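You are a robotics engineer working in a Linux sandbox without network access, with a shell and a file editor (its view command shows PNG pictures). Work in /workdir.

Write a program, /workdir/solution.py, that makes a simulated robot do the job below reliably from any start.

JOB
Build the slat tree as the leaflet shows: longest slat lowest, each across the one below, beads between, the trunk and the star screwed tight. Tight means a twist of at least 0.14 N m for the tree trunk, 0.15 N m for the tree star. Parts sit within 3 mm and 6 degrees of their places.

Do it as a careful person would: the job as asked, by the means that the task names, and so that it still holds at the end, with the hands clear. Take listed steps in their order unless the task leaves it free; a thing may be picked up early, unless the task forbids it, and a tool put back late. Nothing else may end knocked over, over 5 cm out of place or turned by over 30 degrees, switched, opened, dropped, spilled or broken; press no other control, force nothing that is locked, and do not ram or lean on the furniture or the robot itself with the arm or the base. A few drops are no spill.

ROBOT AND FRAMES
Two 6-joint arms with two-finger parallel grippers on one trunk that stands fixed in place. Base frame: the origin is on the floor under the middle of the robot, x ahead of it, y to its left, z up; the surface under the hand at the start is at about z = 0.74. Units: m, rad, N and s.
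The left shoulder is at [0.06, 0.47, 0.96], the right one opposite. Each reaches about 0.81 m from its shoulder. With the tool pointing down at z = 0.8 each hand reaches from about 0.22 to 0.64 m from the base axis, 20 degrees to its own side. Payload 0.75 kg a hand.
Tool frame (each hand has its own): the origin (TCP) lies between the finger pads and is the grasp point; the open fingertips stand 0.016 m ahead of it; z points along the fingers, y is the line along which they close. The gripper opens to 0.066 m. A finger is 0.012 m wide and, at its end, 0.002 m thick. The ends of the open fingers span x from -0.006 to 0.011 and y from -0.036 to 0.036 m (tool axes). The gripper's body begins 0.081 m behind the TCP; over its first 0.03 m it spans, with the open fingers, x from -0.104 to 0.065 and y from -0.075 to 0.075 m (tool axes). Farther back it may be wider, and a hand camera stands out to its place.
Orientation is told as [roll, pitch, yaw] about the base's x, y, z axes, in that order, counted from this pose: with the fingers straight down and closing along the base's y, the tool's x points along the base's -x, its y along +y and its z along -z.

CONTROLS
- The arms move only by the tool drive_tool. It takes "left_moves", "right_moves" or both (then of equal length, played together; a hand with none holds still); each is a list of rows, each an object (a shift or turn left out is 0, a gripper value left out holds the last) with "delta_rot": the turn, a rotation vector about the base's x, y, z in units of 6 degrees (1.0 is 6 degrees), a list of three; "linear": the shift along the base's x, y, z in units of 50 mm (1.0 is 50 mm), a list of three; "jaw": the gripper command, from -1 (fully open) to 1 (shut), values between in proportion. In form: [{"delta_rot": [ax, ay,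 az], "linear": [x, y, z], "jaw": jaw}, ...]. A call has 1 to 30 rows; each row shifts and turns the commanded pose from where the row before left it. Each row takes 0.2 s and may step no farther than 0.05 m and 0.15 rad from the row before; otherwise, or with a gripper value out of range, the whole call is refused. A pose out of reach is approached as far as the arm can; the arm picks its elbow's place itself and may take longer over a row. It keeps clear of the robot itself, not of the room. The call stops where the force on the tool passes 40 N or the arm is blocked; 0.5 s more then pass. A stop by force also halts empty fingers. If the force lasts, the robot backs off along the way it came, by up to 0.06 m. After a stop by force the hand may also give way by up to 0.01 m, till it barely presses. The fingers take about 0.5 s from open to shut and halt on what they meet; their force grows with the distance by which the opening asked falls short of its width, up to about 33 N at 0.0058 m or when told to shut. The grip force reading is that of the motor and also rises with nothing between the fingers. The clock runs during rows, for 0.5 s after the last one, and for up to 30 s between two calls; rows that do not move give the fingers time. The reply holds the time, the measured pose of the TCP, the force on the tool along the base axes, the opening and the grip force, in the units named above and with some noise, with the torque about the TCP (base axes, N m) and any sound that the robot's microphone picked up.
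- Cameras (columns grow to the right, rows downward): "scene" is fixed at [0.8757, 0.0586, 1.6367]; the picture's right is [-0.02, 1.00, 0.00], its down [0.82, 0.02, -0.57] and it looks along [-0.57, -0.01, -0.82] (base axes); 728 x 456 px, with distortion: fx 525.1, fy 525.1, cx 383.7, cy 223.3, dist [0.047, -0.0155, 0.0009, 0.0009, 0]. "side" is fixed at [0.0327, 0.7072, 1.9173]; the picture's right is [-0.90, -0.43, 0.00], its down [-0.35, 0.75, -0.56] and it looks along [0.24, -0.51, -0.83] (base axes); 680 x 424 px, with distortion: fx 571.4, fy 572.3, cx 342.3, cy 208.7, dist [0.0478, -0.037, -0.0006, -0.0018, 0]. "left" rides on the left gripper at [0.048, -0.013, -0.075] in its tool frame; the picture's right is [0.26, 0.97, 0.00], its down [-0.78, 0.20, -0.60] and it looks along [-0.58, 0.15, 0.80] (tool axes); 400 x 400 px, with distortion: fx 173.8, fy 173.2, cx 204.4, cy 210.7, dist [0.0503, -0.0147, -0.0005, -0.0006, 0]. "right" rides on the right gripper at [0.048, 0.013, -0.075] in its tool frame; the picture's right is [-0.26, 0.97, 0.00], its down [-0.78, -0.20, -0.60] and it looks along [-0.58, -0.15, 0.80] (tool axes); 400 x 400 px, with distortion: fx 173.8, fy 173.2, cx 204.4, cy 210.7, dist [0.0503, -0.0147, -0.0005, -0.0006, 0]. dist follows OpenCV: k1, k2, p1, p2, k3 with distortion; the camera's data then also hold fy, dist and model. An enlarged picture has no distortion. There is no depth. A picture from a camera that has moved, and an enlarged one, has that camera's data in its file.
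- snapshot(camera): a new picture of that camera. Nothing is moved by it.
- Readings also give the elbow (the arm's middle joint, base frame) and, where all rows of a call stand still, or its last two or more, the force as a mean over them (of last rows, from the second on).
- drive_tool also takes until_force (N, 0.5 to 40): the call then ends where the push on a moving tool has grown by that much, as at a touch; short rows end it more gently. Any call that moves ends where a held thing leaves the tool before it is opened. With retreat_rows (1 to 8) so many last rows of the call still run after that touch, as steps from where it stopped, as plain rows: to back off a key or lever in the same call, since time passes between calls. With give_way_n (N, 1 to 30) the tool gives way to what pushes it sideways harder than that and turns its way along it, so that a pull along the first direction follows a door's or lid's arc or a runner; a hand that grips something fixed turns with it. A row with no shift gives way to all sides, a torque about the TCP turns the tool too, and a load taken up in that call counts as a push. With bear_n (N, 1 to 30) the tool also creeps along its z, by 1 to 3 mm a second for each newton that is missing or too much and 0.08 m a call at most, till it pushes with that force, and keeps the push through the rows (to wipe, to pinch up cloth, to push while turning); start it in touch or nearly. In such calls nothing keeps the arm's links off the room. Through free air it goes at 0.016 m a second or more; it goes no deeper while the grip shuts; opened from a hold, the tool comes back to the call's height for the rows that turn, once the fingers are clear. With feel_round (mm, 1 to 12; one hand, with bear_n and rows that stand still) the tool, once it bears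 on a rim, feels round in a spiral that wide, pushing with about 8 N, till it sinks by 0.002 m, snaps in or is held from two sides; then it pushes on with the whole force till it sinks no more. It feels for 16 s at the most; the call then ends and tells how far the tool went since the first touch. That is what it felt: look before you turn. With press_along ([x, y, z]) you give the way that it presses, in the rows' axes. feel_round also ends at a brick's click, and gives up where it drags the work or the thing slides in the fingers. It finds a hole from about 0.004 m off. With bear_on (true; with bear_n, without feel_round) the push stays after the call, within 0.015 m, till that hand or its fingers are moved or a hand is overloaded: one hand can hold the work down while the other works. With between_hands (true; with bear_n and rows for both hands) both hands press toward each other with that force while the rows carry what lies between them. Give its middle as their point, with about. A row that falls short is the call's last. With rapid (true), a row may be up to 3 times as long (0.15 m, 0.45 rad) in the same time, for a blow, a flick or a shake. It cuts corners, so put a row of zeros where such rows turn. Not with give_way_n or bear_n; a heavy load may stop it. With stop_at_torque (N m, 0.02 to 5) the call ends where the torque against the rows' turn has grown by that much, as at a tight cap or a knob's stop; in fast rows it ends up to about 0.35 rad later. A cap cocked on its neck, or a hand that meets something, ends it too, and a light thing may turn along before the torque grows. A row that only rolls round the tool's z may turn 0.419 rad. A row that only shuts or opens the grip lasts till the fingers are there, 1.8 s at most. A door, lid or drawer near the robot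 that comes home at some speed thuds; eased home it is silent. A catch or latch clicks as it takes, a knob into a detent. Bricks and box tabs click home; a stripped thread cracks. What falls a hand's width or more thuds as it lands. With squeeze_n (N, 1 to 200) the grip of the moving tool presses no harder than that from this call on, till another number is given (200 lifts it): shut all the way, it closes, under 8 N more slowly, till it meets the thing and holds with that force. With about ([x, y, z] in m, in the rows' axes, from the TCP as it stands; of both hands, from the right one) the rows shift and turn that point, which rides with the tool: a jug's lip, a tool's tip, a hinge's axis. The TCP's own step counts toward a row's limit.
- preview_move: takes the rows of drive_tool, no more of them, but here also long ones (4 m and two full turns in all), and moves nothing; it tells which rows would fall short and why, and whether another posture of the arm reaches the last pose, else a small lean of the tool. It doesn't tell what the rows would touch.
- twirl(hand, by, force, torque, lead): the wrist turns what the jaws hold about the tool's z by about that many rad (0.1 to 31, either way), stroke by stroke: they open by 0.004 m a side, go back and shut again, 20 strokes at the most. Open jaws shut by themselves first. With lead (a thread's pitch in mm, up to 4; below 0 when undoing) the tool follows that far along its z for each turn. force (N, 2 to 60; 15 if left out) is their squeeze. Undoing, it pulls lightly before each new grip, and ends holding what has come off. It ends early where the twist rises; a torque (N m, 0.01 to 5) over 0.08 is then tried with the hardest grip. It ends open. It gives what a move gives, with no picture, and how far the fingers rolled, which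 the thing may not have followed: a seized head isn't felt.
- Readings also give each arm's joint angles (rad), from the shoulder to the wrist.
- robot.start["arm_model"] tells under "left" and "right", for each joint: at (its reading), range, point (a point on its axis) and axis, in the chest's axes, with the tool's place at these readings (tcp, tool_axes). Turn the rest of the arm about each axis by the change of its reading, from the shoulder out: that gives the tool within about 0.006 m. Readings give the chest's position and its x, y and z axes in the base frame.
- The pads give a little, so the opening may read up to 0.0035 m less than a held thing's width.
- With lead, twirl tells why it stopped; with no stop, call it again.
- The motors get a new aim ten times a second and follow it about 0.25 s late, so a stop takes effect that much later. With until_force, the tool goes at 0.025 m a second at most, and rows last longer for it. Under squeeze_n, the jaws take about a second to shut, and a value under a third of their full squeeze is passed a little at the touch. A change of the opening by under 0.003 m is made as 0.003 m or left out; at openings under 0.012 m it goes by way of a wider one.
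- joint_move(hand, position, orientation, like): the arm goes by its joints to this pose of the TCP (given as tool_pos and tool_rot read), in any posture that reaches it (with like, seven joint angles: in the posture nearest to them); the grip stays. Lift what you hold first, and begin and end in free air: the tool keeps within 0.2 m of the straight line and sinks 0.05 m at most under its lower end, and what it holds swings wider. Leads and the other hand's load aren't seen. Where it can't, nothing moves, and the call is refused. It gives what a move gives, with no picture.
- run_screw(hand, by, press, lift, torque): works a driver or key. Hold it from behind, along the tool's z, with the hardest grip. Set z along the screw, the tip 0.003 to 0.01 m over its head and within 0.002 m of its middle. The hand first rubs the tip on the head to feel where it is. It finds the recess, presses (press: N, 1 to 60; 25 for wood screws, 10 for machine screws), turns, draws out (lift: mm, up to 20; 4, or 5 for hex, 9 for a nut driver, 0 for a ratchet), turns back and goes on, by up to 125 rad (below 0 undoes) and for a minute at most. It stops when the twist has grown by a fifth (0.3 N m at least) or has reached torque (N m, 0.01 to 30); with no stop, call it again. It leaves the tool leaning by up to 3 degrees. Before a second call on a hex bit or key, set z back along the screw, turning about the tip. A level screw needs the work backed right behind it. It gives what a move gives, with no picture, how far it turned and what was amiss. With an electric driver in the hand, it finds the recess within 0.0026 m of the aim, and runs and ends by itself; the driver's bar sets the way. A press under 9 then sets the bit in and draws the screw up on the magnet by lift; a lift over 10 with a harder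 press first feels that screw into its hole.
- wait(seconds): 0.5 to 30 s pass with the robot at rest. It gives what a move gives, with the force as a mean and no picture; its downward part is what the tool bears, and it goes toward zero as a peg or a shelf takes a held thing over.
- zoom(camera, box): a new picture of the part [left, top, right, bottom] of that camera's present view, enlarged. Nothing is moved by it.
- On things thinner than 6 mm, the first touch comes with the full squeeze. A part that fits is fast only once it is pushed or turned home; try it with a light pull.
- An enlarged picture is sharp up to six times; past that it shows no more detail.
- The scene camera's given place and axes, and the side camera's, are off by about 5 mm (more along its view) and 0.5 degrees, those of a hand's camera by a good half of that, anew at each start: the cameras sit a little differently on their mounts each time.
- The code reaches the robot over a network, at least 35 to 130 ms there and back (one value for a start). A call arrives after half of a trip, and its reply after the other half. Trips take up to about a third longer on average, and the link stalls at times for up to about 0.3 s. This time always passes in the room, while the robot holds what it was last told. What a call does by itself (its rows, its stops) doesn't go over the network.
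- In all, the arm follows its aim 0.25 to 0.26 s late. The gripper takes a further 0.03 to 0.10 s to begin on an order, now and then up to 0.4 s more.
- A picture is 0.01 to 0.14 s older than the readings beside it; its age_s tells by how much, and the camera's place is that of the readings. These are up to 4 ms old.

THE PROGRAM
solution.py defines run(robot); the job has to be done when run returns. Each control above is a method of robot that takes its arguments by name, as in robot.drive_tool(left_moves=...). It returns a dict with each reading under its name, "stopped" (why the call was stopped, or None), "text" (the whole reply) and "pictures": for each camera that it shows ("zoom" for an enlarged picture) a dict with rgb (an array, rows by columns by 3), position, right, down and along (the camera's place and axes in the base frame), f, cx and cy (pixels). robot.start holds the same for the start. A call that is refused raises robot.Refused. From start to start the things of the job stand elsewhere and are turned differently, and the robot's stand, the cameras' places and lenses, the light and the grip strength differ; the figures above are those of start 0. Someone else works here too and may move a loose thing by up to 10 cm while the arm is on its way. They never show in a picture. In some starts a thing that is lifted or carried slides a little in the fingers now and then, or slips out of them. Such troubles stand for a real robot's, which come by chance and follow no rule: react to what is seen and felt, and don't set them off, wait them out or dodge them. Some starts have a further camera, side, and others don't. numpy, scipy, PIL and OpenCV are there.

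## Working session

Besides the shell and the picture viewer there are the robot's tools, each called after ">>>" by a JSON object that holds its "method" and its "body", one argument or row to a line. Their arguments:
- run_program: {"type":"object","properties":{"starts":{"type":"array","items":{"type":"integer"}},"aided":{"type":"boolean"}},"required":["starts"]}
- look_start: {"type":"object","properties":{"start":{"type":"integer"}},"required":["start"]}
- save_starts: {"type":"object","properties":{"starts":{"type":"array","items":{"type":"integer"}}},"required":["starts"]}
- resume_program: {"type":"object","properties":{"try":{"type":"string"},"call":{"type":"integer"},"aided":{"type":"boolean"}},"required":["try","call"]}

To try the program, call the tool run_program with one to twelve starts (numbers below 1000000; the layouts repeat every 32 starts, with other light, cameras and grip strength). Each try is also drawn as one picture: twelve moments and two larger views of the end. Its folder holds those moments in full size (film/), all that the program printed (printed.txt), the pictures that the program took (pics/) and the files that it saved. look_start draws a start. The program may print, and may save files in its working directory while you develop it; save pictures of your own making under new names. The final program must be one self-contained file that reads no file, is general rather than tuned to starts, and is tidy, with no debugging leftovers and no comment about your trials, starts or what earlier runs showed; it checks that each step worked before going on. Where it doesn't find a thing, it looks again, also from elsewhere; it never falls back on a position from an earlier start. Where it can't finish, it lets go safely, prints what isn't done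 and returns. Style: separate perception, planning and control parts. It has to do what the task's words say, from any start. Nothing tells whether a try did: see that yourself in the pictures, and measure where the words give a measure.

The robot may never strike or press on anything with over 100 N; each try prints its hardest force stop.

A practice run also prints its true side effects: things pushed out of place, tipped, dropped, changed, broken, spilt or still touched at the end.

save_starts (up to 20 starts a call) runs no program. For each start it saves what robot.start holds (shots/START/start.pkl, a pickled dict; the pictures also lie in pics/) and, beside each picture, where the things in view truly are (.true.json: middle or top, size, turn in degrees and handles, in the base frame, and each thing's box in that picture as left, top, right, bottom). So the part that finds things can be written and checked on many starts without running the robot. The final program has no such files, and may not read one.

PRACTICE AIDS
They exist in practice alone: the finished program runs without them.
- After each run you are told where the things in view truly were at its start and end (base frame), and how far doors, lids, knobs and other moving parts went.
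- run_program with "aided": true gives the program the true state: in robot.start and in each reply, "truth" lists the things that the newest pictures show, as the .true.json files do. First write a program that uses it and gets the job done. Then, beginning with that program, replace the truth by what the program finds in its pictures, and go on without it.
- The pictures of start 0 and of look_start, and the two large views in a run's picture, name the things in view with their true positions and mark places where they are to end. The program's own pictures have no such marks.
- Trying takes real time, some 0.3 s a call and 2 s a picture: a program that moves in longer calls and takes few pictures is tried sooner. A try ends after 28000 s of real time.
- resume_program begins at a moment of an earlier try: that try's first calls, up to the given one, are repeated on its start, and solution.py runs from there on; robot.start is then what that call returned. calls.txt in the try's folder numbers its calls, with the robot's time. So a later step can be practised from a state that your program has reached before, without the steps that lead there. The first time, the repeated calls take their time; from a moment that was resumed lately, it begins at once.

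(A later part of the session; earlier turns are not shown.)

```bash
cd /workdir; cat src/42_plan.py src/40_space.py
```

```text
# ======================================================================================
# Planning, 2: grasps, stances and places
# ======================================================================================

HOVER = 35 * MM
PRESS_GAP, PRESSING_TIPS = 14 * MM, (8 * MM, 0, FINGERTIP)
ANY_YAW = np.arange(24) * 15 * DEG
LEANS = np.array([0, 15, -15, 25, -25, 35, -35, 43, 50]) * DEG
# The hand's opening, the part's width in it, and the heights of the fingertips and of the part's top.
HOLDS = {'slat': (42 * MM, SLAT_WIDTH, 2 * MM, SLAT_HEIGHT),
         'bead': (38 * MM, 2 * BEAD_RADIUS, 2 * MM, BEAD_HEIGHT),
         'base': (30 * MM, 7.7 * MM, BASE_HEIGHT + 2 * MM, STUD_TOP),
         'trunk': (30 * MM, 2 * ROD_RADIUS, TRUNK_HEIGHT - 46 * MM, TRUNK_HEIGHT),
         'star': (42 * MM, STAR_THICKNESS, 29 * MM, STAR_HEIGHT)}
# Out at the end of the reach a flat part may be taken askew (turn, roll): the fingers set it straight.
SKEWS = {'slat': [(s * a, t * b) for a, b in ((0, 7), (0, 11), (0, 15), (10, 0), (10, 7), (14, 11)) for s in (-1, 1) for t in (-1, 1)],
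         'star': [(s * a, t * b) for a, b in ((14, 0), (28, 0), (28, 6), (36, 8)) for s in (-1, 1) for t in (-1, 1)]}
# Where on its axis a lying part is pinched, and its width there.
GIRDLES = {'bead': (BEAD_HEIGHT / 2, 2 * BEAD_RADIUS), 'trunk': (100 * MM, 2 * ROD_RADIUS), 'star': (47.6 * MM, 53 * MM)}
BACK_TO_TCP = frame((0, 0, -PAD))


def pinch_rise(lean):
    """How far the pinch lies above the lowest corner of the fingertips."""
    return (FINGERTIP - PAD) * np.cos(lean) + 7 * MM * abs(np.sin(lean))


class Grasp:
    """A hand's pose at an upright part, and the part's pose in the hand once that is shut."""

    def __init__(self, hand, thing, yaw, lean, offset=0.0, skew=0.0, roll=0.0):
        self.hand, self.thing, self.style, self.roll = hand, thing, (hand.name, lean, offset), roll
        self.opening, self.width, tips, top = HOLDS[thing.kind]
        self.hover = top - tips + HOVER
        if roll and thing.kind == 'slat':       # the upper fingertip must still reach down the slat's side
            self.opening, tips = self.width + 10 * MM + 40 * MM * abs(skew), 0.7 * MM
        pinch = np.array([offset, 0, tips + pinch_rise(lean)])
        self.grip = inverse(frame(pinch, tool_axes(0, lean)) @ BACK_TO_TCP)
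        self.local = frame(turn_z(yaw) @ pinch + UP * self.opening / 2 * abs(np.sin(roll)),
                           turn_z(skew) @ turn_x(roll) @ tool_axes(yaw, lean)) @ BACK_TO_TCP
        self.cost = 0.5 * abs(lean) + 12 * abs(offset) + 3 * abs(skew) + 6 * abs(roll)

    def pose(self, rise=0.0):
        return shifted(self.thing.pose() @ self.local, rise * UP)

    def approach(self):
        return [self.pose(rise) for rise in np.linspace(self.hover, 0, 2 + int(self.hover / (25 * MM)))]


class SideGrasp(Grasp):
    """A grasp of a lying part. The fingers lean toward its underside, which for a bead may be either end."""

    def __init__(self, hand, thing, lean, flipped):
        self.hand, self.thing, self.style, self.roll, self.cost = hand, thing, (hand.name, lean, 0.0), 0.0, 0.0
        height, self.width = GIRDLES[thing.kind]
        self.opening, self.hover = min(self.width + 20 * MM, FULL_GAP), 55 * MM
        pose = thing.pose() @ (frame((0, 0, BEAD_HEIGHT), turn_x(np.pi)) if flipped else np.eye(4))
        pinch, yaw = carry(pose, (0, 0, height)), np.arctan2(-pose[1, 2], -pose[0, 2])
        pinch[2] = max(pinch[2], TABLE_Z + 1.5 * MM + pinch_rise(lean))
        tool = frame(pinch, tool_axes(yaw + np.pi * (lean < 0), lean)) @ BACK_TO_TCP
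        self.local, self.grip = inverse(thing.pose()) @ tool, inverse(tool) @ pose


class Rake(Grasp):
    """A corner of the shut fingertips in the hole of a part that lies too near the deck, leaning away from that."""

    WAY = np.array([75 * MM, 0, 0])

    def __init__(self, hand, thing, turned, lean):
        self.hand, self.thing, self.style, self.cost = hand, thing, (hand.name, lean, 0.0), abs(turned) + abs(abs(lean) - 43 * DEG)
        self.opening, self.hover = 0.0, 45 * MM
        axes, half = tool_axes(turned + np.pi * (lean > 0), lean), HOLDS[thing.kind][3] / 2
        top = thing.above(half) + (BEAD_RADIUS if thing.lying() else half) * UP
        self.local = inverse(thing.pose()) @ frame(top - axes @ (np.sign(lean) * 6 * MM, 0, FINGERTIP), axes)

    def pose(self, rise=0.0):
        return shifted(super().pose(rise), (0.8 * rise, 0, 0))


class Target:
    """Where a load has to come down: on a point, with one of some headings, and how deep from there."""

    def __init__(self, point, yaws=ANY_YAW, depth=0.0, spared=(), upright=False, screwed=False, tilt=np.eye(3)):
        self.point, self.yaws, self.depth, self.spared, self.tilt = point, yaws, depth, spared, tilt
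        self.upright, self.screwed = upright, screwed      # to be held from above; to be turned clockwise then
        self.offset = np.zeros(3)

    def pose(self, yaw, rise=0.0):
        return frame(self.point() + self.offset + rise * UP, turn_z(yaw) @ self.tilt)

    def sunk(self, load):
        return self.point()[2] - load.place()[2]


def press_pose(base, yaw, lean):
    """Both fingertips on the base's top, near the rim."""
    axes = tool_axes(yaw, lean)
    return frame(base.above(BASE_HEIGHT) - 38 * MM * level(yaw) - axes @ PRESSING_TIPS, axes)


def press_approach(base, yaw, lean):
    pose = press_pose(base, yaw, lean)
    return [shifted(pose, MM * (up * UP - back * level(yaw))) for up, back in ((35, 55), (14, 10), (7, 2), (2, 0))]


def collar_pose(base, yaw, lean, back=0.0):
    return frame(base.above(BASE_HEIGHT + 20 * MM), tool_axes(yaw, lean)) @ frame((0, 0, -back))


class Planner:
    def __init__(self, scene):
        self.scene, self.hands = scene, scene.world.hands
        self.work_spot, self.parkings = None, {}
        self.tried = Counter()      # things and their styles of grasp, so that a repeat may differ

    def lowering(self, hand, thing, grip, target, start=None):
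        """The cost, the heading and the depth of the best way down to a target with a load."""
        if target.upright and slant(grip) > 8 * DEG:
            return np.inf, None, None
        space = Space(self.scene, Body(hand, HOLDS[thing.kind][1], thing, grip), target.spared)
        rises = np.r_[HOVER, HOVER / 2, -np.linspace(0, target.depth, int(np.ceil(target.depth / (10 * MM))) + 1)]
        options, best = [], (np.inf, None, None)
        for yaw in target.yaws:
            q = hand.joints_for(target.pose(yaw, HOVER) @ inverse(grip))
            if start is not None and target.screwed and slant(grip) < 8 * DEG:
                options.append((strain(q), abs(q[5] + 2.4), yaw))
            else:
                options.append((strain(q), 0 if start is None else 0.4 * np.abs(q - start)[3:].max(), yaw))
        for least, detour, yaw in sorted(options, key=lambda option: option[0] + option[1]):
            if least + detour >= best[0]:
                break
            costs = space.costs([target.pose(yaw, rise) @ inverse(grip) for rise in rises])
            if len(costs) >= min(len(rises), 6):
                depth = -rises[len(costs) - 1]
                cost = max(costs[:3]) + detour + 15 * max(0.0, target.depth - depth - 45 * MM)
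                best = min(best, (cost, yaw, depth), key=lambda option: option[0])
        return best

    def grasps(self, thing, hands):
        if thing.lying():
            return [SideGrasp(hand, thing, lean, flipped) for hand in hands for lean in np.r_[LEANS, -DEG, 56 * DEG]
                    for flipped in {False, thing.kind == 'bead'}]
        flat = thing.kind in SKEWS
        offsets = [d for d in np.array([0, 20, -20, 38, -38]) * MM if abs(d) <= max(0, thing.length / 2 - 35 * MM)]
        skews = np.array([(0, 0)] + sorted(set(SKEWS.get(thing.kind, [])))) * DEG
        return [Grasp(hand, thing, yaw, lean, offset, *skew) for hand in hands for lean in LEANS
                for yaw in ((0, np.pi) if flat else ANY_YAW) for offset in offsets for skew in skews]

    def best_grasp(self, options, use=lambda grasp: 0.0, spared=(), rivals=None):
        """The cheapest of some grasps, counting the cost of what is to be done with it; or None."""
        ranked = sorted(((grasp.cost + strain(grasp.hand.joints_for(grasp.pose())), grasp) for grasp in options),
                        key=lambda option: option[0])
        best, best_cost, uses, spaces = None, np.inf, {}, {}
        for least, grasp in ranked:
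            if least >= best_cost:
                break
            if least + uses.get(grasp.style, 0) >= best_cost:
                continue
            key = grasp.hand, grasp.opening
            if key not in spaces:
                spaces[key] = Space(self.scene, Body(*key), (grasp.thing, *spared), rivals)
            cost = grasp.cost + spaces[key].cost(grasp.approach())
            if cost < best_cost:
                if grasp.style not in uses:
                    uses[grasp.style] = use(grasp)
                if cost + uses[grasp.style] < best_cost:
                    best, best_cost = grasp, cost + uses[grasp.style]
        return best

    def grasp_for(self, thing, target, hands):
        """A grasp that serves the target, else one by which the part can be laid where another does."""
        options = self.grasps(thing, [hand for hand in self.hands if not hand.load()])
        for grasp in options:
            grasp.cost += 0.3 * self.tried[thing, grasp.style]
        direct = target and self.best_grasp([grasp for grasp in options if grasp.hand in hands],
                                            lambda grasp: self.lowering(grasp.hand, thing, grasp.grip, target)[0])
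        return direct or self.best_grasp(
            options, lambda grasp: 0 if self.resting_place(grasp.hand, thing, grasp.grip, target, hands) else np.inf)

    def squaring(self, slat, angle, tree):
        """A grasp of a threaded slat that turns it about the trunk by an angle as the fingers shut."""
        options = [Grasp(hand, slat, yaw, lean, offset) for hand in self.hands for yaw in (0, np.pi) for lean in LEANS
                   for offset in np.array([0, 15, -15, 28, -28, 42, -42, 56, -56]) * MM if abs(offset) < slat.length / 2 - 16 * MM]
        for grasp in options:
            grasp.local = frame(axes=turn_z(angle)) @ grasp.local
            grasp.hover = max(grasp.hover, TRUNK_HEIGHT - slat.local[2, 3] + 20 * MM)
        return self.best_grasp(options, spared=[thing for thing in tree if thing.place()[2] < slat.place()[2]])

    def raking(self, thing):
        options = [Rake(hand, thing, turned * DEG, lean * DEG) for hand in self.hands if not hand.load()
                   for turned in (0, 12, -12) for lean in (30, 37, 43, 50, -30, -37, -43, -50)]
        return self.best_grasp(options, lambda rake: Space(self.scene, Body(rake.hand, rake.opening), [thing]).cost(
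            [shifted(rake.pose(), share * Rake.WAY) for share in (0.5, 1)]))

    def free_places(self, thing):
        """Poses on the table, amid the kit's other parts and clear of them, of the work and of strange things."""
        marks, own = self.scene.marks(), balls_of(thing.kind, thing.length)
        low, high = np.maximum(marks.min(0), (0.27, -1)), marks.max(0)
        others = np.vstack([other.balls() for other in self.scene.world.things if other is not thing]
                           + [np.r_[self.work_spot, TABLE_Z, 0.085], self.scene.clutter])
        for x in np.arange(low[0], high[0], 0.02):
            for y in np.arange(low[1], high[1], 0.02):
                for yaw in ANY_YAW[::2]:
                    balls = carry_balls(resting((x, y), yaw), own)
                    places = balls[:, :2]
                    if (cdist(places, others[:, :2]) - balls[:, 3:] - others[:, 3]).min() < 18 * MM:
                        continue
                    if (places >= low).all() and (places <= high).all() and (places[:, 0] < far_side(marks, places[:, 1])).all():
                        yield resting((x, y), yaw)

    def resting_place(self, hand, thing, grip, target=None, hands=()):
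        """A target on the table for a load, from where a grasp serves the true target; or None.

        A bead that is held from the side may be set on its rim, from where it tips upright.
        """
        seconds = [Grasp(other, thing, 0, lean) for other in hands for lean in LEANS] if target else []
        seconds = [(grasp.cost + self.lowering(grasp.hand, thing, grasp.grip, target)[0], grasp) for grasp in seconds]
        seconds = sorted((option for option in seconds if option[0] < np.inf), key=lambda option: option[0])[:3]
        steepest = 56 * DEG if grip[0, 2] < 0 else 35 * DEG
        tipping = np.clip(slant(grip) - steepest + 10 * DEG, 0, 35 * DEG) if thing.kind == 'bead' and slant(grip) > steepest else 0
        tilt, options = turn(tipping * unit(np.cross(UP, grip[2, :3]))), []
        for pose in self.free_places(thing):
            cost = strain(hand.joints_for(pose @ frame(axes=tilt) @ inverse(grip))) + 2 * norm(pose[:2, 3] - thing.place()[:2])
            cost += 10 * max(0.0, 0.16 - norm(pose[:2, 3] - self.work_spot))
            if cost < np.inf and not target:
                options.append((cost, pose, None, None))
            for use, grasp in seconds if cost < np.inf else []:
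                for yaw in (0, np.pi) if thing.kind in SKEWS else ANY_YAW[::3]:
                    again = pose @ frame(axes=turn_z(yaw)) @ grasp.local
                    options.append((cost + use + strain(grasp.hand.joints_for(again)), pose, grasp, again))
        for cost, pose, grasp, again in sorted(options, key=lambda option: option[0])[:300]:
            place = Target((pose[:3, 3] + 9 * MM * np.sin(tipping) * UP).copy, [heading(pose)], tilt=tilt)
            if cost < np.inf and self.lowering(hand, thing, grip, place)[0] < np.inf and (
                    grasp is None or Space(self.scene, Body(grasp.hand, grasp.opening), [thing]).cost(
                        [shifted(again, grasp.hover * UP), again]) < 1.5):
                return place
        return None

    def choose_work_spot(self, base):
        """Where both hands reach the tree's top, on the table and with room around it."""
        left, right = self.hands
        others = [(thing, thing.balls()) for thing in self.scene.world.things if thing is not base]
        front = max(0.32, self.scene.marks()[:, 0].min() + 0.018)

        def cost(spot):
            point = np.r_[spot, TABLE_Z]
            total = 200 * max(0, right.distance(point) - 0.515) + 8 * max(0, left.distance(point) - 0.57)
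            total += 20 * max(0, 0.47 - right.distance(point)) + 6 * max(0, 0.34 - spot[0])
            for thing, balls in others:
                room = (np.linalg.norm(balls[:, :2] - spot, axis=1) - balls[:, 3]).min() - BASE_RADIUS
                if thing.kind in ('bead', 'slat'):
                    total += 0.6 * (room < 12 * MM) + 5 * np.clip(50 * MM - room, 0, 40 * MM)
                else:
                    total += 30 * max(0, (30 if thing.kind == 'holder' else 75) * MM - room)
            return total + 0.3 * (norm(spot - base.place()[:2]) > 1 * MM)

        spots = [np.array([x, y]) for x in front + np.arange(0, 0.09, 0.01) for y in np.arange(-0.14, 0.05, 0.01)]
        self.work_spot = min(spots + [base.place()[:2]], key=cost)

    def tree_balls(self):
        """The room that the tree will take."""
        foot = np.r_[self.work_spot, TABLE_Z]
        return np.vstack([carry_balls(frame(foot), balls_of('base', 0)), np.c_[foot + rings([(0.07, 0.075)], 14), np.full(14, 0.022)],
                          [np.r_[foot + z * UP, radius] for z, radius in ((0.11, 0.06), (0.15, 0.045), (0.19, 0.03))]])

    def in_the_way(self):
        """The beads and slats that lie where the base is to stand, or that the tree would bar from the hands."""
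        def barred(thing):
            balls = thing.balls()
            room = (np.linalg.norm(balls[:, :2] - self.work_spot, axis=1) - balls[:, 3]).min() - BASE_RADIUS
            return room < 10 * MM or (room < 0.12 and not self.best_grasp(self.grasps(thing, self.hands), rivals=self.tree_balls()))

        return [thing for thing in self.scene.world.things if thing.kind in ('bead', 'slat') and thing.parent is None and barred(thing)]

    def presses(self, hand, base):
        """Costs, headings and leans with which a hand can hold the base down, the best first."""
        space, azimuth = Space(self.scene, Body(hand, PRESS_GAP), [base]), hand.azimuth(base.place())
        options = [(space.cost(press_approach(base, azimuth + turned, lean)) + 4 * lean + abs(turned), azimuth + turned, lean)
                   for turned in np.arange(-48, 49, 4) * DEG for lean in (56 * DEG, 61 * DEG)]
        return sorted(option for option in options if option[0] < np.inf)

    def first_heading(self, hand, base, slat, tip):
        """A heading of the lowest slat that lets a hand thread both ways and later reach the base between them."""
        grips = [inverse(Grasp(hand, slat, yaw, lean).local) for lean in LEANS for yaw in (0, np.pi)]

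        def threading(yaw):
            return min([4] + [strain(hand.joints_for(frame(tip + HOVER * UP, turn_z(yaw)) @ inverse(grip))) for grip in grips])

        options = [(cost + 8 * abs(off) + threading(yaw + off + 45 * DEG) + threading(yaw + off - 45 * DEG), yaw + off)
                   for cost, yaw, _ in self.presses(hand, base) for off in (-3 * DEG, 0, 3 * DEG)]
        return min(options, default=(0, hand.azimuth(tip)))[1] + 45 * DEG

    def collar_stroke(self, hand, base, trunk, rivals):
        """Heading, lean and sweep of a clockwise stroke on the trunk's collar, or None."""
        space = Space(self.scene, Body(hand, 42 * MM), [base, trunk], rivals)
        best = np.inf, None
        for lean in np.array([56, 52, -48]) * DEG:
            for sweep in np.array([36, 24]) * DEG:
                for yaw in hand.azimuth(base.place()) + np.arange(-40, 100, 8) * DEG + (lean < 0) * np.pi:
                    poses = [collar_pose(base, yaw, lean, back) for back in (0.07, 0.035, 0)]
                    poses += [collar_pose(base, yaw - share * sweep, lean) for share in (0.33, 0.67, 1)]
                    poses += [collar_pose(base, yaw - sweep, lean, back) for back in (0.035, 0.07)]
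                    cost = space.cost(poses) - 2 * sweep + 0.5 * (lean < 0)
                    if cost < best[0]:
                        best = cost, (yaw, lean, sweep)
        return best[1]

    def parking(self, hand):
        """A pose high over the table's edge that hides little from the fixed cameras."""
        table = np.stack(np.meshgrid(np.arange(0.22, 0.62, 0.03), np.arange(-0.3, 0.34, 0.03), [TABLE_Z]), -1).reshape(-1, 3)

        def hiding(pose):
            balls, total = Body(hand, FULL_GAP).balls(hand.joints_for(pose)), 0.0
            for name in self.scene.fixed:
                gaps, along = ray_gaps(self.scene.cameras[name].given[:3, 3], table, balls[:, :3])
                total += ((gaps < balls[:, 3] + 10 * MM) & (along < 1)).any(1).mean() * (1 if name == 'scene' else 0.3)
            return total

        if hand not in self.parkings:
            places = np.array([(0.22, 0.27, 1.03), (0.17, 0.2, 1.03), (0.3, 0.3, 1.12), (0.36, 0.45, 1.02)]) * (1, hand.side, 1)
            poses = [frame(place, tool_axes(hand.azimuth(place), 0)) for place in places]
            self.parkings[hand] = poses[np.argmin([hiding(pose) + 0.03 * (k > 0) for k, pose in enumerate(poses)])]
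        return self.parkings[hand]

    def standby(self, hand, point, rivals):
        """A pose that faces the point and keeps well clear of the other arm's balls."""
        space = Space(self.scene, Body.of(hand) if hand.load() else Body(hand, FULL_GAP), rivals=rivals, travelling=True)
        for distance in (0.24, 0.29, 0.35):
            for turned in np.array([25, 45, 5]) * DEG:
                yaw = hand.azimuth(point) - hand.side * turned
                pose = frame(np.r_[point[:2], 0.96] - distance * level(yaw), tool_axes(yaw, 12 * DEG))
                q = hand.joints_for(pose)
                if strain(q) < np.inf and space.gaps(q).min() > 30 * MM:
                    return pose
        return self.parking(hand)

    def viewpoints(self, hand):
        """Poses that show the table from many sides and so tell the arm's errors apart."""
        return [frame((x, y * hand.side, z), tool_axes(-yaw * hand.side * DEG, 0)) for x, y, z, yaw in (
            (0.33, 0.25, 1.0, -50), (0.36, 0.3, 0.93, 0), (0.35, 0.13, 0.98, 50), (0.3, 0.1, 0.9, 115))]


# ======================================================================================
# Planning, 1: clearances and routes
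# ======================================================================================

TRAVEL_ROOM = 18 * MM


def strain(q):
    """How awkward a posture is; infinite near a joint's end, the arm's full stretch or a straight wrist."""
    if q[1] > -0.13 or not 0.38 < q[2] < 2.4 or not 0.25 < q[4] < 2.1 or np.abs(q).max() > 2.95:
        return np.inf
    return 25 * max(0, q[1] + 0.17) + 2 * max(0, 0.75 - q[2]) + 2 * max(0, 0.6 - q[4]) + 0.25 * abs(q[3]) + 0.08 * abs(q[5])


def level(yaw):
    return np.array([np.cos(yaw), np.sin(yaw), 0.0])


def far_side(marks, y):
    """How far out the table is known to be free; the leaflet may stand a little askew."""
    return (marks[:, 0] - 0.14 * np.abs(y[:, None] - marks[:, 1])).max(1)


def clearances(balls, others):
    """Each ball's distance from the nearest of some others."""
    return (cdist(balls[:, :3], others[:, :3]) - others[:, 3]).min(1) - balls[:, 3]


class Body:
    """An arm with its fingers at some opening and perhaps a load, as balls."""

    def __init__(self, hand, gap, load=None, grip=None):
        self.hand, self.load = hand, load
        fingers = np.repeat(FINGER_BALLS + (0, gap / 2, 0, 0), 2, axis=0)
        fingers[::2, 1] *= -1
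        self.riders = fingers[::-1]
        if load is not None:
            self.riders = np.vstack([self.riders, carry_balls(grip, balls_of(load.kind, load.length))])

    @classmethod
    def of(cls, hand):
        load = hand.load()
        return cls(hand, hand.gap, load, load and load.local)

    def balls(self, q):
        arm = self.hand.body_balls(q) + (0, 0, 0, 4 * MM)
        return np.vstack([arm, carry_balls(self.hand.arm.true_pose(q), self.riders)])


class Space:
    """The room as one body may use it. Past the farthest parts stands the leaflet, which leans back."""

    def __init__(self, scene, body, spared=(), rivals=None, travelling=False):
        """Fingertips and load may touch the spared things. Rivals are balls of the other arm."""
        self.body, self.hand, self.marks, self.rivals = body, body.hand, scene.marks(), rivals
        self.travelling = travelling
        pieces = [(None, DECK.planes)]
        for thing in scene.world.things:
            if thing is not body.load and thing.parent not in [hand.tool for hand in scene.world.hands]:
                pieces += [(thing, solid.planes @ inverse(thing.pose())) for solid in thing.solids]
        self.planes = np.concatenate([planes for _, planes in pieces])
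        self.starts = np.cumsum([0] + [len(planes) for _, planes in pieces[:-1]])
        count = len(body.balls(self.hand.arm.read))
        self.first_load = count - len(body.riders) + 2 * len(FINGER_BALLS)
        self.spared = np.outer(np.arange(count) >= self.first_load - 20, [thing in spared for thing, _ in pieces])

    def gaps(self, q):
        """Each ball's distance from the nearest obstacle."""
        balls = self.body.balls(q)
        x, y, z, radii = balls.T
        things = np.maximum.reduceat(balls[:, :3] @ self.planes[:, :3].T + self.planes[:, 3], self.starts, axis=1)
        wall = far_side(self.marks, y) + 0.055 + 0.45 * (z - TABLE_Z)
        floor = z - TABLE_Z + (-12 * MM if self.travelling else 8 * MM)
        if not self.travelling:
            floor[self.first_load:] = np.inf
        gaps = np.minimum(np.where(self.spared, np.inf, things).min(1), np.minimum(wall - x, floor))
        if self.rivals is not None:
            gaps = np.minimum(gaps, clearances(balls, self.rivals) + radii)
        if self.travelling and self.body.load is not None:     # a load is kept over the table
            k = self.first_load
            gaps[k] = min(gaps[k], x[k] + radii[k] + 2 * TRAVEL_ROOM - self.marks[:, 0].min())
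        return gaps - radii

    def costs(self, poses):
        """Costs of a row of tool poses, as far as they are within reach and touch nothing."""
        costs, last = [], None
        for pose in poses:
            q = self.hand.joints_for(pose)
            if strain(q) == np.inf or (last is not None and np.abs(q - last).max() > 0.9):
                break
            room, last = self.gaps(q).min(), q
            if room < 2 * MM:
                break
            costs.append(strain(q) + max(0.0, 1 - room / (10 * MM)))
        return costs

    def cost(self, poses):
        costs = self.costs(poses)
        return max(costs) if len(costs) == len(poses) else np.inf


class Router:
    """Finds a way through free air as straight legs in joint space, by a lazy graph search."""

    LEVERS = np.array([0.6, 0.6, 0.5, 0.25, 0.25, 0.12])

    def __init__(self, scene, hand, goal, room):
        other = hand.other()
        self.hand, self.ends, self.room, self.random = hand, [hand.arm.read, goal], room, scene.world.random
        self.space = Space(scene, Body.of(hand), rivals=Body.of(other).balls(other.arm.read), travelling=True)
        self.limits = [(self.space.body.balls(q)[:, :3], self.space.gaps(q) - 2 * MM) for q in self.ends]

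    def free(self, q):
        """Near either end a ball may have as little room as it has there."""
        centres = self.space.body.balls(q)[:, :3]
        needed = [gaps + 0.1 * (self.room >= TRAVEL_ROOM) * np.linalg.norm(centres - there, axis=1) for there, gaps in self.limits]
        return (self.space.gaps(q) >= np.minimum(np.minimum(*needed), self.room)).all()

    def free_leg(self, a, b):
        count = int(np.abs(b - a) @ self.LEVERS / (15 * MM)) + 2
        return all(self.free(a + (b - a) * k / count) for k in self.random.permutation(np.arange(1, count)))

    def stops(self):
        stops = []
        for q in self.ends:
            pose = self.hand.arm.true_pose(q)
            stops += [self.hand.arm.joints_for(shifted(pose, rise * UP - back * level(q[0])))
                      for rise in (0.05, 0.12, 0.2, 0.28) for back in (0, 0.06, 0.14)]
            stops += [self.hand.arm.joints_for(shifted(pose, 0.012 * UP + 0.08 * level(k * np.pi / 4))) for k in range(8)]
            stops += [self.hand.arm.joints_for(frame(pose[:3, 3] + shift, turn_z(yaw) @ pose[:3, :3]))
                      for *shift, yaw in self.random.normal((0, 0, 0.05, 0), (0.05, 0.07, 0.04, 0.4), (40, 4))]
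        for share in self.random.random(80):
            blend = (1 - share) * self.ends[0] + share * self.ends[1]
            stops.append(blend + self.random.normal((0, -0.35, 0.1, 0, 0, 0), (0.3, 0.3, 0.35, 0.5, 0.4, 0.5)))
        return [q for q in stops if strain(q) < np.inf and self.free(q)]

    def route(self):
        """The stops on the way, with the goal, or None."""
        if self.free_leg(*self.ends):
            return self.ends[1:]
        stops, checked = np.array(self.ends + self.stops()), set()
        lengths = cdist(stops * self.LEVERS, stops * self.LEVERS) + 0.1
        lengths[0, 1] = lengths[1, 0] = np.inf
        while True:
            distances, before = dijkstra(lengths, indices=1, return_predecessors=True)
            if distances[0] == np.inf:
                return None
            way = [0]
            while way[-1] != 1:
                way.append(before[way[-1]])
            for a, b in zip(way, way[1:]):
                if (a, b) not in checked and not self.free_leg(stops[a], stops[b]):
                    lengths[a, b] = lengths[b, a] = np.inf
                    break
                checked.add((a, b))
            else:
                return list(stops[way[1:]])
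```

```bash
cd /workdir; cat src/36_scene.py src/34_hand.py
```

```text
# ======================================================================================
# Perception, 3: finding the kit's parts
# ======================================================================================

SHAPES = {'bead': bead_shape, 'base': base_shape, 'trunk': trunk_shape, 'star': star_shape, 'holder': holder_shape}
ZONE = np.array([[0.13, -0.42], [0.80, 0.42]])      # the part of the room that is searched
MOUNTING = spread(5, 0.5, 8, 0.5)                   # of a fixed camera
ON_TABLE = spread(3, 5, 0.1, 0.05)
IN_POCKET = spread(1.5, 15, 0.3, 0.7)
ON_PIN = spread(0.3, 10, 1.5, 0.7)
ASTRAY = spread(3, 12, 1, 1)
SLID = np.r_[np.array([3, 0.3, 3]) * MM, np.array([0.5, 8.0, 0.5]) * DEG]       # between the pads, in tool axes
WRENCHED = np.r_[np.array([9, 1, 9]) * MM, np.array([4, 24, 3]) * DEG]
# A part that lies on its side, its underside facing along x.
ON_SIDE = {'bead': frame((BEAD_HEIGHT / 2, 0, BEAD_RADIUS), turn_y(-90 * DEG)),
           'trunk': frame((93 * MM, 0, 15 * MM), turn_y(-94 * DEG)),
           'star': frame((33 * MM, 0, 11 * MM), turn_y(-95 * DEG) @ turn_z(90 * DEG))}


class Blob:
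    """A patch of one colour, laid on a level: its middle, length, width and direction."""

    def __init__(self, view, contour, z):
        pixels = contour[:, 0].astype(float)
        middle, sides, angle = cv2.minAreaRect(view.on_level(pixels, z)[:, :2].astype(np.float32) / MM)
        self.middle = np.array(middle) * MM
        ray = np.r_[self.middle, z] - view.camera.place()
        self.pixel = norm(ray) / view.lens.focal[0]
        self.length, self.width = max(sides) * MM + self.pixel, min(sides) * MM + self.pixel
        self.yaw = angle * DEG + (np.pi / 2 if sides[1] > sides[0] else 0)
        self.smear = ray[:2] / max(-ray[2], 0.01)     # how far a unit of height is thrown along the level
        self.whole = view.lens.shows(pixels, 2).all()

    def smear_along(self, yaw):
        return abs(self.smear @ [np.cos(yaw), np.sin(yaw)])


def blobs(view, mask, z):
    contours = cv2.findContours(mask.astype(np.uint8), cv2.RETR_EXTERNAL, cv2.CHAIN_APPROX_SIMPLE)[0]
    found = [Blob(view, contour, z) for contour in contours if len(contour) >= 3]
    return [blob for blob in found if blob.whole and norm(blob.smear) < 2
            and (blob.middle > ZONE[0]).all() and (blob.middle < ZONE[1]).all()]


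def resting(place, yaw=0.0, rise=0.0):
    return frame((place[0], place[1], TABLE_Z + rise), turn_z(yaw))


def slat_guesses(view, free):
    for blob in blobs(view, (view.maps['green'] > 0.45) & free, TABLE_Z + SLAT_HEIGHT / 2):
        length = blob.length - 0.7 * SLAT_HEIGHT * blob.smear_along(blob.yaw)
        width = blob.width - SLAT_HEIGHT * blob.smear_along(blob.yaw + np.pi / 2)
        if abs(width - SLAT_WIDTH) < 9 * MM:
            yield [(resting(blob.middle, blob.yaw), ON_TABLE, size) for size in SLAT_LENGTHS
                   if abs(size - 4 * MM - length) < 8 * MM + 0.06 * size]


def bead_guesses(view, free):
    for blob in blobs(view, (view.maps['red'] > 0.5) & free, TABLE_Z + BEAD_HEIGHT / 2):
        if 12 * MM < blob.width < 27 * MM and 16 * MM < blob.length < (27 + 18 * norm(blob.smear)) * MM:
            yield [(resting(blob.middle), ON_TABLE, 0)] + [
                (resting(blob.middle - 3 * MM * blob.smear, yaw) @ ON_SIDE['bead'], spread(3, 15, 0.1), 0) for yaw in np.arange(6) * 30 * DEG]


def base_guesses(view, free):
    """The stone has no colour of its own, so each brass speck is tried as its stud."""
    red, green, blue = np.moveaxis(np.log(view.smooth + 6), -1, 0)
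    brass = np.where(red > green - 0.02, np.minimum(green - blue, 3 * (2 * green - red - blue) + 0.2), 0)
    for blob in blobs(view, (brass > 0.2) & free, TABLE_Z + (BASE_HEIGHT + STUD_TOP) / 2):
        if 3 * MM < blob.width < 13 * MM and blob.length < (14 + 15 * norm(blob.smear)) * MM:
            around = np.r_[blob.middle, TABLE_Z + BASE_HEIGHT] + rings([(35 * MM, 0)], 16)
            if view.paint('stone', view.pixels(around)).mean() > 0.5:
                yield [(resting(blob.middle), ON_TABLE, 0)]


def holder_guesses(view, free):
    """The trunk and the star cut the board's picture, so it is sought as a rectangle, not as a patch."""
    step = 4 * MM
    grid = np.stack(np.meshgrid(*[np.arange(*ends, step) for ends in ZONE.T], indexing='ij'), -1)
    pixels = view.pixels(np.dstack([grid, np.full(grid.shape[:2], TABLE_Z + 10 * MM)]))
    wood = view.paint('wood', pixels) * view.lens.shows(pixels) * sample(free.astype(np.float32), pixels)
    offsets, yaws = np.stack(np.meshgrid(*[np.arange(-26, 27) * step] * 2, indexing='ij'), -1), np.arange(0, np.pi, 6 * DEG)
    scores = []
    for yaw in yaws:
        outside = (np.abs(offsets @ turn_z(yaw)[:2, :2]) - [75 * MM, 30 * MM]).max(-1)
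        core, ring = outside < 0, (outside > 8 * MM) & (outside < 22 * MM)
        scores.append(cv2.filter2D(wood, -1, (core / core.sum() - 2 * ring / ring.sum()).astype(np.float32)))
    k, i, j = np.unravel_index(np.argmax(scores), np.shape(scores))
    if scores[k][i, j] > 0.25:
        yield [(resting(grid[i, j], yaws[k]), spread(5, 5, 0.1, 0.05), 0)]


def best_by_colour(view, pieces, pose, reach, span):
    """Shifts a pose within a reach and turns it within a span, till its solids lie best on their colours."""
    steps = np.arange(-reach, reach + 1 * MM, 4 * MM)
    places = pose[:3, 3] + np.stack(np.meshgrid(steps, steps, [0]), -1).reshape(-1, 3)
    yaws = np.arange(0, span, 5 * DEG)
    scores = np.zeros((len(yaws), len(places)))
    blur = 2.5 * MM * view.lens.focal[0] / norm(pose[:3, 3] - view.camera.place())
    for solid, solid_pose in pieces:
        corners = solid.coarse[np.linspace(0, len(solid.coarse) - 1, 8).astype(int)]
        points = carry(solid_pose, solid.middle + 0.7 * (corners - solid.middle)) - pose[:3, 3]
        paint = cv2.GaussianBlur(view.maps[solid.paint], (0, 0), blur)
        for k, yaw in enumerate(yaws):
            scores[k] += sample(paint, view.pixels(places[:, None] + points @ turn_z(yaw).T)).sum(1)
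    k, i = np.unravel_index(scores.argmax(), scores.shape)
    return frame(places[i], turn_z(yaws[k]) @ pose[:3, :3])


def stray_guesses(view, free, kind):
    """The star or the trunk out of its pocket, standing or lying where there is yellow."""
    solids = [piece for piece in SHAPES[kind]() if isinstance(piece, Solid)]
    for attitude, height in ((np.eye(4), solids[-1].middle[2]), (ON_SIDE[kind], 7 * MM)):
        for blob in blobs(view, (view.maps['yellow'] > 0.4) & free, TABLE_Z + height):
            if (18 * MM < blob.width < 65 * MM and 35 * MM < blob.length < 0.12) if kind == 'star' else blob.length > 8 * blob.width > 0.02:
                middle = resting(blob.middle)
                best = best_by_colour(view, [(solid, middle @ attitude) for solid in solids], middle, 36 * MM, 2 * np.pi)
                yield [(best @ attitude, ASTRAY, 0)]


class Scene:
    """What is known of the room, and the means to learn more from the cameras."""

    def __init__(self, robot, world):
        self.robot, self.world, self.footprints, self.clutter = robot, world, {}, np.zeros((0, 4))
        self.cameras = {hand.name: hand.camera for hand in world.hands}
        self.fixed = [name for name in robot.start['pictures'] if name not in self.cameras]
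        for name in self.fixed:
            picture = robot.start['pictures'][name]
            deviations = spread(0.5, 0.1, 8, 0.05) if name == 'scene' else 1.5 * MOUNTING
            self.cameras[name] = world.enter(Camera(name, world.allot(deviations), given_pose(picture), None, picture))

    def release(self):
        """From afar a camera's errors can't be told from the parts' looks, so the scene camera is first taken as given."""
        self.world.shake(self.cameras['scene'], MOUNTING)
        for camera in (self.cameras[name] for name in self.fixed if name != 'scene'):
            self.world.loosen(camera, 1.5 * MOUNTING)
        for thing in self.world.things:
            self.world.loosen(thing, spread(0.5, 0.3))

    def marks(self):
        """Points of the table on which parts have lain; with too few, also a patch under the hands."""
        marks = list(self.footprints.values())
        return np.vstack(marks if len(marks) > 3 else marks + [[(0.35, -0.2), (0.35, 0.2), (0.42, 0)]])

    def all(self, kind):
        return [thing for thing in self.world.things if thing.kind == kind]

    def loose(self, kind, length=0.0):
        """The things of a kind that lie about, the best confirmed first."""
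        return sorted((thing for thing in self.all(kind) if thing.length == length and thing.parent is None),
                      key=lambda thing: -thing.credit)

    def snapshot(self, name):
        return View(self.cameras[name], self.robot.snapshot(camera=name)['pictures'][name])

    def close_up(self, name, point, radius):
        """An enlarged view of a ball, or None where that camera doesn't face it."""
        camera = self.cameras[name]
        seen = carry(inverse(camera.pose()), point)
        middle = camera.lens.pixels(seen)
        if seen[2] < 0.03 or not camera.lens.shows(middle, 8):
            return None
        half = max(radius * camera.lens.focal[0] * norm(seen) / seen[2] ** 2, camera.lens.size.max() / 16)
        box = np.clip([middle - half, middle + half], 0, camera.lens.size).ravel()
        return View(camera, self.robot.zoom(camera=name, box=box.tolist())['pictures']['zoom'])

    def study(self, view):
        """Fits what is known to a view and tells how well each thing showed. If most are amiss, it may be the camera."""
        def count(sightings):
            known = [sighting for thing, sighting in sightings.items() if thing.parent is None and len(thing.witnesses) > 1]
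            return sum(sighting.seen for sighting in known), sum(sighting.missing for sighting in known)

        for thing in self.world.things:
            self.world.loosen(thing, spread(0.05, 0.03))
        before = self.world.state()
        sightings = self.world.update(view, self.world.things)
        seen, missing = count(sightings)
        if missing > max(seen, 2):
            after, carrier = self.world.state(), view.camera.parent
            self.world.restore(before)
            columns = carrier.parent.columns if carrier else view.camera.columns
            self.world.covariance[columns, columns] += (ArmNode.SPREAD / 2 if carrier else MOUNTING) ** 2
            again = self.world.update(view, self.world.things)
            if count(again)[0] > max(seen + 1, 2 * count(again)[1]):
                return again
            self.world.restore(after)
        return sightings

    def refit(self, views, sightings, thing, slack):
        """Gives slack to a thing that is amiss in a view, and keeps the outcome if the views together gain by it."""
        family, state = self.world.family(thing), self.world.state()
        before = {view: [sightings[view][member] for member in family] for view in views}
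        amiss = [view for view in views if sightings[view][thing].amiss or verdict(before[view]) < 0]
        if amiss:
            self.world.loosen(thing, slack)
            after = {view: self.world.update(view, family) for view in amiss + [view for view in views if view not in amiss]}
            gain = sum(after[view][member].merit - sightings[view][member].merit for view in views for member in family)
            if gain > 11 and any(convincing(before[view], after[view].values()) for view in amiss):
                for view in views:
                    sightings[view].update(after[view])
            else:
                self.world.restore(state)

    def measure(self, views, *wanted):
        """Studies views of one moment. Gives a verdict on each thing with what rides on it; one that bears it out will do.

        A camera's own hand's load, and wanted things with all that they are joined to, get slack if they are amiss.
        """
        views, roots = [view for view in views if view], [thing.root() for thing in wanted]
        sightings = {view: self.study(view) for view in views}
        for thing in self.world.things:
            if thing.root() in roots or (thing.held() and any(thing.parent is view.camera.parent for view in views)):
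                for slack in [SLID / 3, SLID, WRENCHED] if thing.held() else [ON_PIN] if thing.mounted() else [spread(5, 5)]:
                    self.refit(views, sightings, thing, slack)
        verdicts = {thing: [0] + [verdict(sightings[view][member] for member in self.world.family(thing)) for view in views]
                    for thing in self.world.things}
        return {thing: max(values) or min(values) for thing, values in verdicts.items()}

    def close_ups(self, names, point, radius):
        """Enlarged views from the cameras whose way to a point isn't barred by an arm."""
        around = point + rings([(radius / 3, -radius / 3), (radius / 3, radius / 3)], 4)
        return [self.close_up(name, point, radius) for name in names if self.world.behind_arms(self.cameras[name], around).mean() <= 0.5]

    def watch(self, names, point, radius, *wanted):
        return self.measure(self.close_ups(names, point, radius), *wanted)

    def relocate(self, view, thing, reach):
        """Seeks a thing, with all that rides on it, at any heading within some reach. Tells whether it is there."""
        family, state = self.world.family(thing), self.world.state()
        pieces = [(solid, member.pose()) for member in family for solid in member.solids if solid.paint != 'stone']
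        self.world.reset(thing, best_by_colour(view, pieces, thing.local, reach, np.pi), None, ON_TABLE)
        found = verdict(self.world.update(view, family).values()) > 0
        if not found:
            self.world.restore(state)
        return found

    def take_stock(self, view):
        """Drops loose things that a view doesn't bear out, and adds those that it shows anew."""
        sightings = self.study(view)
        for thing, sighting in sightings.items():
            if sighting.seen:
                thing.credit = min(thing.credit + 1, 3)
                thing.witnesses.add(view.camera)
                if len(thing.witnesses) > 1 and thing.parent is None:
                    self.footprints[thing] = thing.balls()[:, :2]
            elif sighting.missing:
                gone = sighting.share < 0.25 and view.camera in thing.witnesses
                thing.credit -= 2 if gone or len(thing.witnesses) < 2 else 0.5
            if thing.credit <= 0 and thing.parent is None and len(self.world.family(thing)) == 1:
                self.world.forget(thing)
        free = self.unexplained(view, [thing for thing, sighting in sightings.items() if not sighting.missing])
        for kind, guesses in (('holder', holder_guesses), ('base', base_guesses), ('slat', slat_guesses), ('bead', bead_guesses)):
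            if kind in ('slat', 'bead') or not any(thing.credit > 1 for thing in self.all(kind)):
                for options in guesses(view, free):
                    self.adopt(view, kind, options, least=0.55 if kind == 'holder' else 0.7)
        for holder in self.loose('holder')[:1]:
            for kind, seat in (('star', STAR_SEAT), ('trunk', TRUNK_SEAT)):
                pockets = [(holder.pose() @ frame((side * POCKET_OFFSET, 0, seat)), IN_POCKET, 0) for side in (-1, 1)]
                if not self.all(kind) and not self.adopt(view, kind, pockets, least=0.55) and holder.credit > 2:
                    any(self.adopt(view, kind, options) for options in stray_guesses(view, free, kind))

    def note_clutter(self, view):
        """Keeps, as balls on the table, whatever has a colour and is no part of the kit."""
        grid = np.stack(np.meshgrid(*[np.arange(*ends, 8 * MM) for ends in ZONE.T], [TABLE_Z + 8 * MM]), -1).reshape(-1, 3)
        pixels = view.pixels(grid)
        colours = sample(view.smooth, pixels)
        strange = sample(self.unexplained(view, self.world.things).astype(np.float32), pixels) > 0.9
        strange &= view.lens.shows(pixels) & (np.ptp(colours, axis=1) > 0.3 * colours.max(1) + 8)
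        self.clutter = np.c_[grid[strange], np.full(strange.sum(), 8 * MM)]

    @staticmethod
    def unexplained(view, things):
        mask = np.ones(view.rgb.shape[:2], np.uint8)
        for thing in things:
            for solid in thing.solids:
                seen = carry(inverse(view.camera.pose()) @ thing.pose(), solid.coarse)
                if seen[:, 2].min() > 0.02:
                    cv2.fillConvexPoly(mask, cv2.convexHull(view.lens.pixels(seen).round().astype(np.int32)), 0)
        return cv2.erode(mask, np.ones((5, 5), np.uint8)) > 0

    def add(self, view, kind, parent, pose, deviations, length):
        shape = slat_shape(length) if kind == 'slat' else SHAPES[kind]()
        thing = self.world.enter(Thing(kind, shape, self.world.allot(np.zeros(6)), pose, parent, length))
        if parent is None:
            self.world.sight(thing, view.camera)
        self.world.loosen(thing, deviations)
        return thing

    def adopt(self, view, kind, options, parent=None, least=0.7):
        """Tries guesses at one thing, each a pose, its spread and a length. Keeps and gives the best, if any fits."""
        best = None
        for pose, deviations, length in options:
            thing = self.add(view, kind, parent, pose, deviations, length)
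            sighting, thing.local = self.world.trial(view, thing)
            share = sighting.share - 0.08 * thing.lying()
            if sighting.points >= 12 and share > least and (kind != 'slat' or thing.mounted() or sighting.ends == 2):
                best, least = (thing.local, deviations, length), share
            self.world.forget(thing)
            if least > 0.92:
                break
        if best is None:
            return None
        thing = self.add(view, kind, parent, *best)
        thing.witnesses.add(view.camera)
        self.world.update(view, [thing])
        return thing

class HandModel:
    """What is known of one hand: the arm's errors, the tool, its camera and its fingers."""

    PLAY = spread(0.5, 0.15, 0.5, 0.15)     # what the arm's model leaves unexplained

    def __init__(self, world, name, start):
        chest = frame(start['chest position'], np.array(start['chest axes'], float).T)
        model = start['arm_model'][name]
        self.world, self.name, self.gap = world, name, FULL_GAP
        self.side = 1 if name == 'left' else -1
        self.chain = Chain(model, chest)
        self.arm = world.enter(ArmNode(world.allot(ArmNode.SPREAD), self.chain))
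        self.tool = world.enter(Node(world.allot(self.PLAY), np.eye(4), self.arm))
        self.fingers = [Thing('finger', finger_shape(side), None, np.eye(4), self.tool) for side in (-1, 1)]
        self.reading = None
        self.take_reply(start)
        picture = start['pictures'][name]
        mount = inverse(self.reading) @ given_pose(picture)
        self.camera = world.enter(Camera(name, world.allot(spread(2.5, 0.4, 3.5, 0.4)), mount, self.tool, picture))

    def take_reply(self, reply):
        axes = Rotation.from_euler('xyz', reply[self.name + '_tool_rot']).as_matrix() @ POINTING_DOWN
        reading = frame(reply[self.name + '_tool_pos'], axes)
        if self.reading is not None:
            self.fade_play(inverse(self.reading) @ reading)
        self.reading, self.arm.read, self.gap = reading, self.chain.joints(reading), reply[self.name + '_finger_gap']
        for side, finger in zip((-1, 1), self.fingers):
            finger.local = frame((0, side * self.gap / 2, 0))

    def fade_play(self, step):
        """The farther the tool has gone, the less is left of what was learnt about its play."""
        way = max(0.0, norm(step[:3, 3]) + 0.15 * norm(turn_vector(step[:3, :3])) - 0.7 * MM)
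        kept, columns, play = np.exp(-way / 0.12), self.tool.columns, self.tool.local
        self.tool.local = frame(kept * play[:3, 3], turn(kept * turn_vector(play[:3, :3])))
        self.world.covariance[columns] *= kept
        self.world.covariance[:, columns] *= kept
        self.world.loosen(self.tool, self.PLAY * np.sqrt(1 - kept ** 2))

    def body_balls(self, q):
        """Balls (x, y, z, radius) that fill the arm and the hand without its fingers."""
        elbow, wrist, _, _ = self.chain.links(q)
        share = np.linspace(0, 1, 7)[:, None]
        links = np.vstack([self.chain.shoulder + share * (elbow - self.chain.shoulder), elbow + share * (wrist - elbow)])
        return np.vstack([np.c_[links, np.full(len(links), 45 * MM)], carry_balls(self.arm.true_pose(q), PALM_BALLS)])

    def pose(self):
        return self.tool.pose()

    def joints_for(self, pose):
        return self.arm.joints_for(pose @ inverse(self.tool.local))

    def azimuth(self, point):
        return float(np.arctan2(point[1] - self.chain.shoulder[1], point[0] - self.chain.shoulder[0]))

    def distance(self, point):
        return norm((point - self.chain.shoulder)[:2])

    def load(self):
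        return next((thing for thing in self.world.things if thing.parent is self.tool), None)

    def other(self):
        return next(hand for hand in self.world.hands if hand is not self)
```

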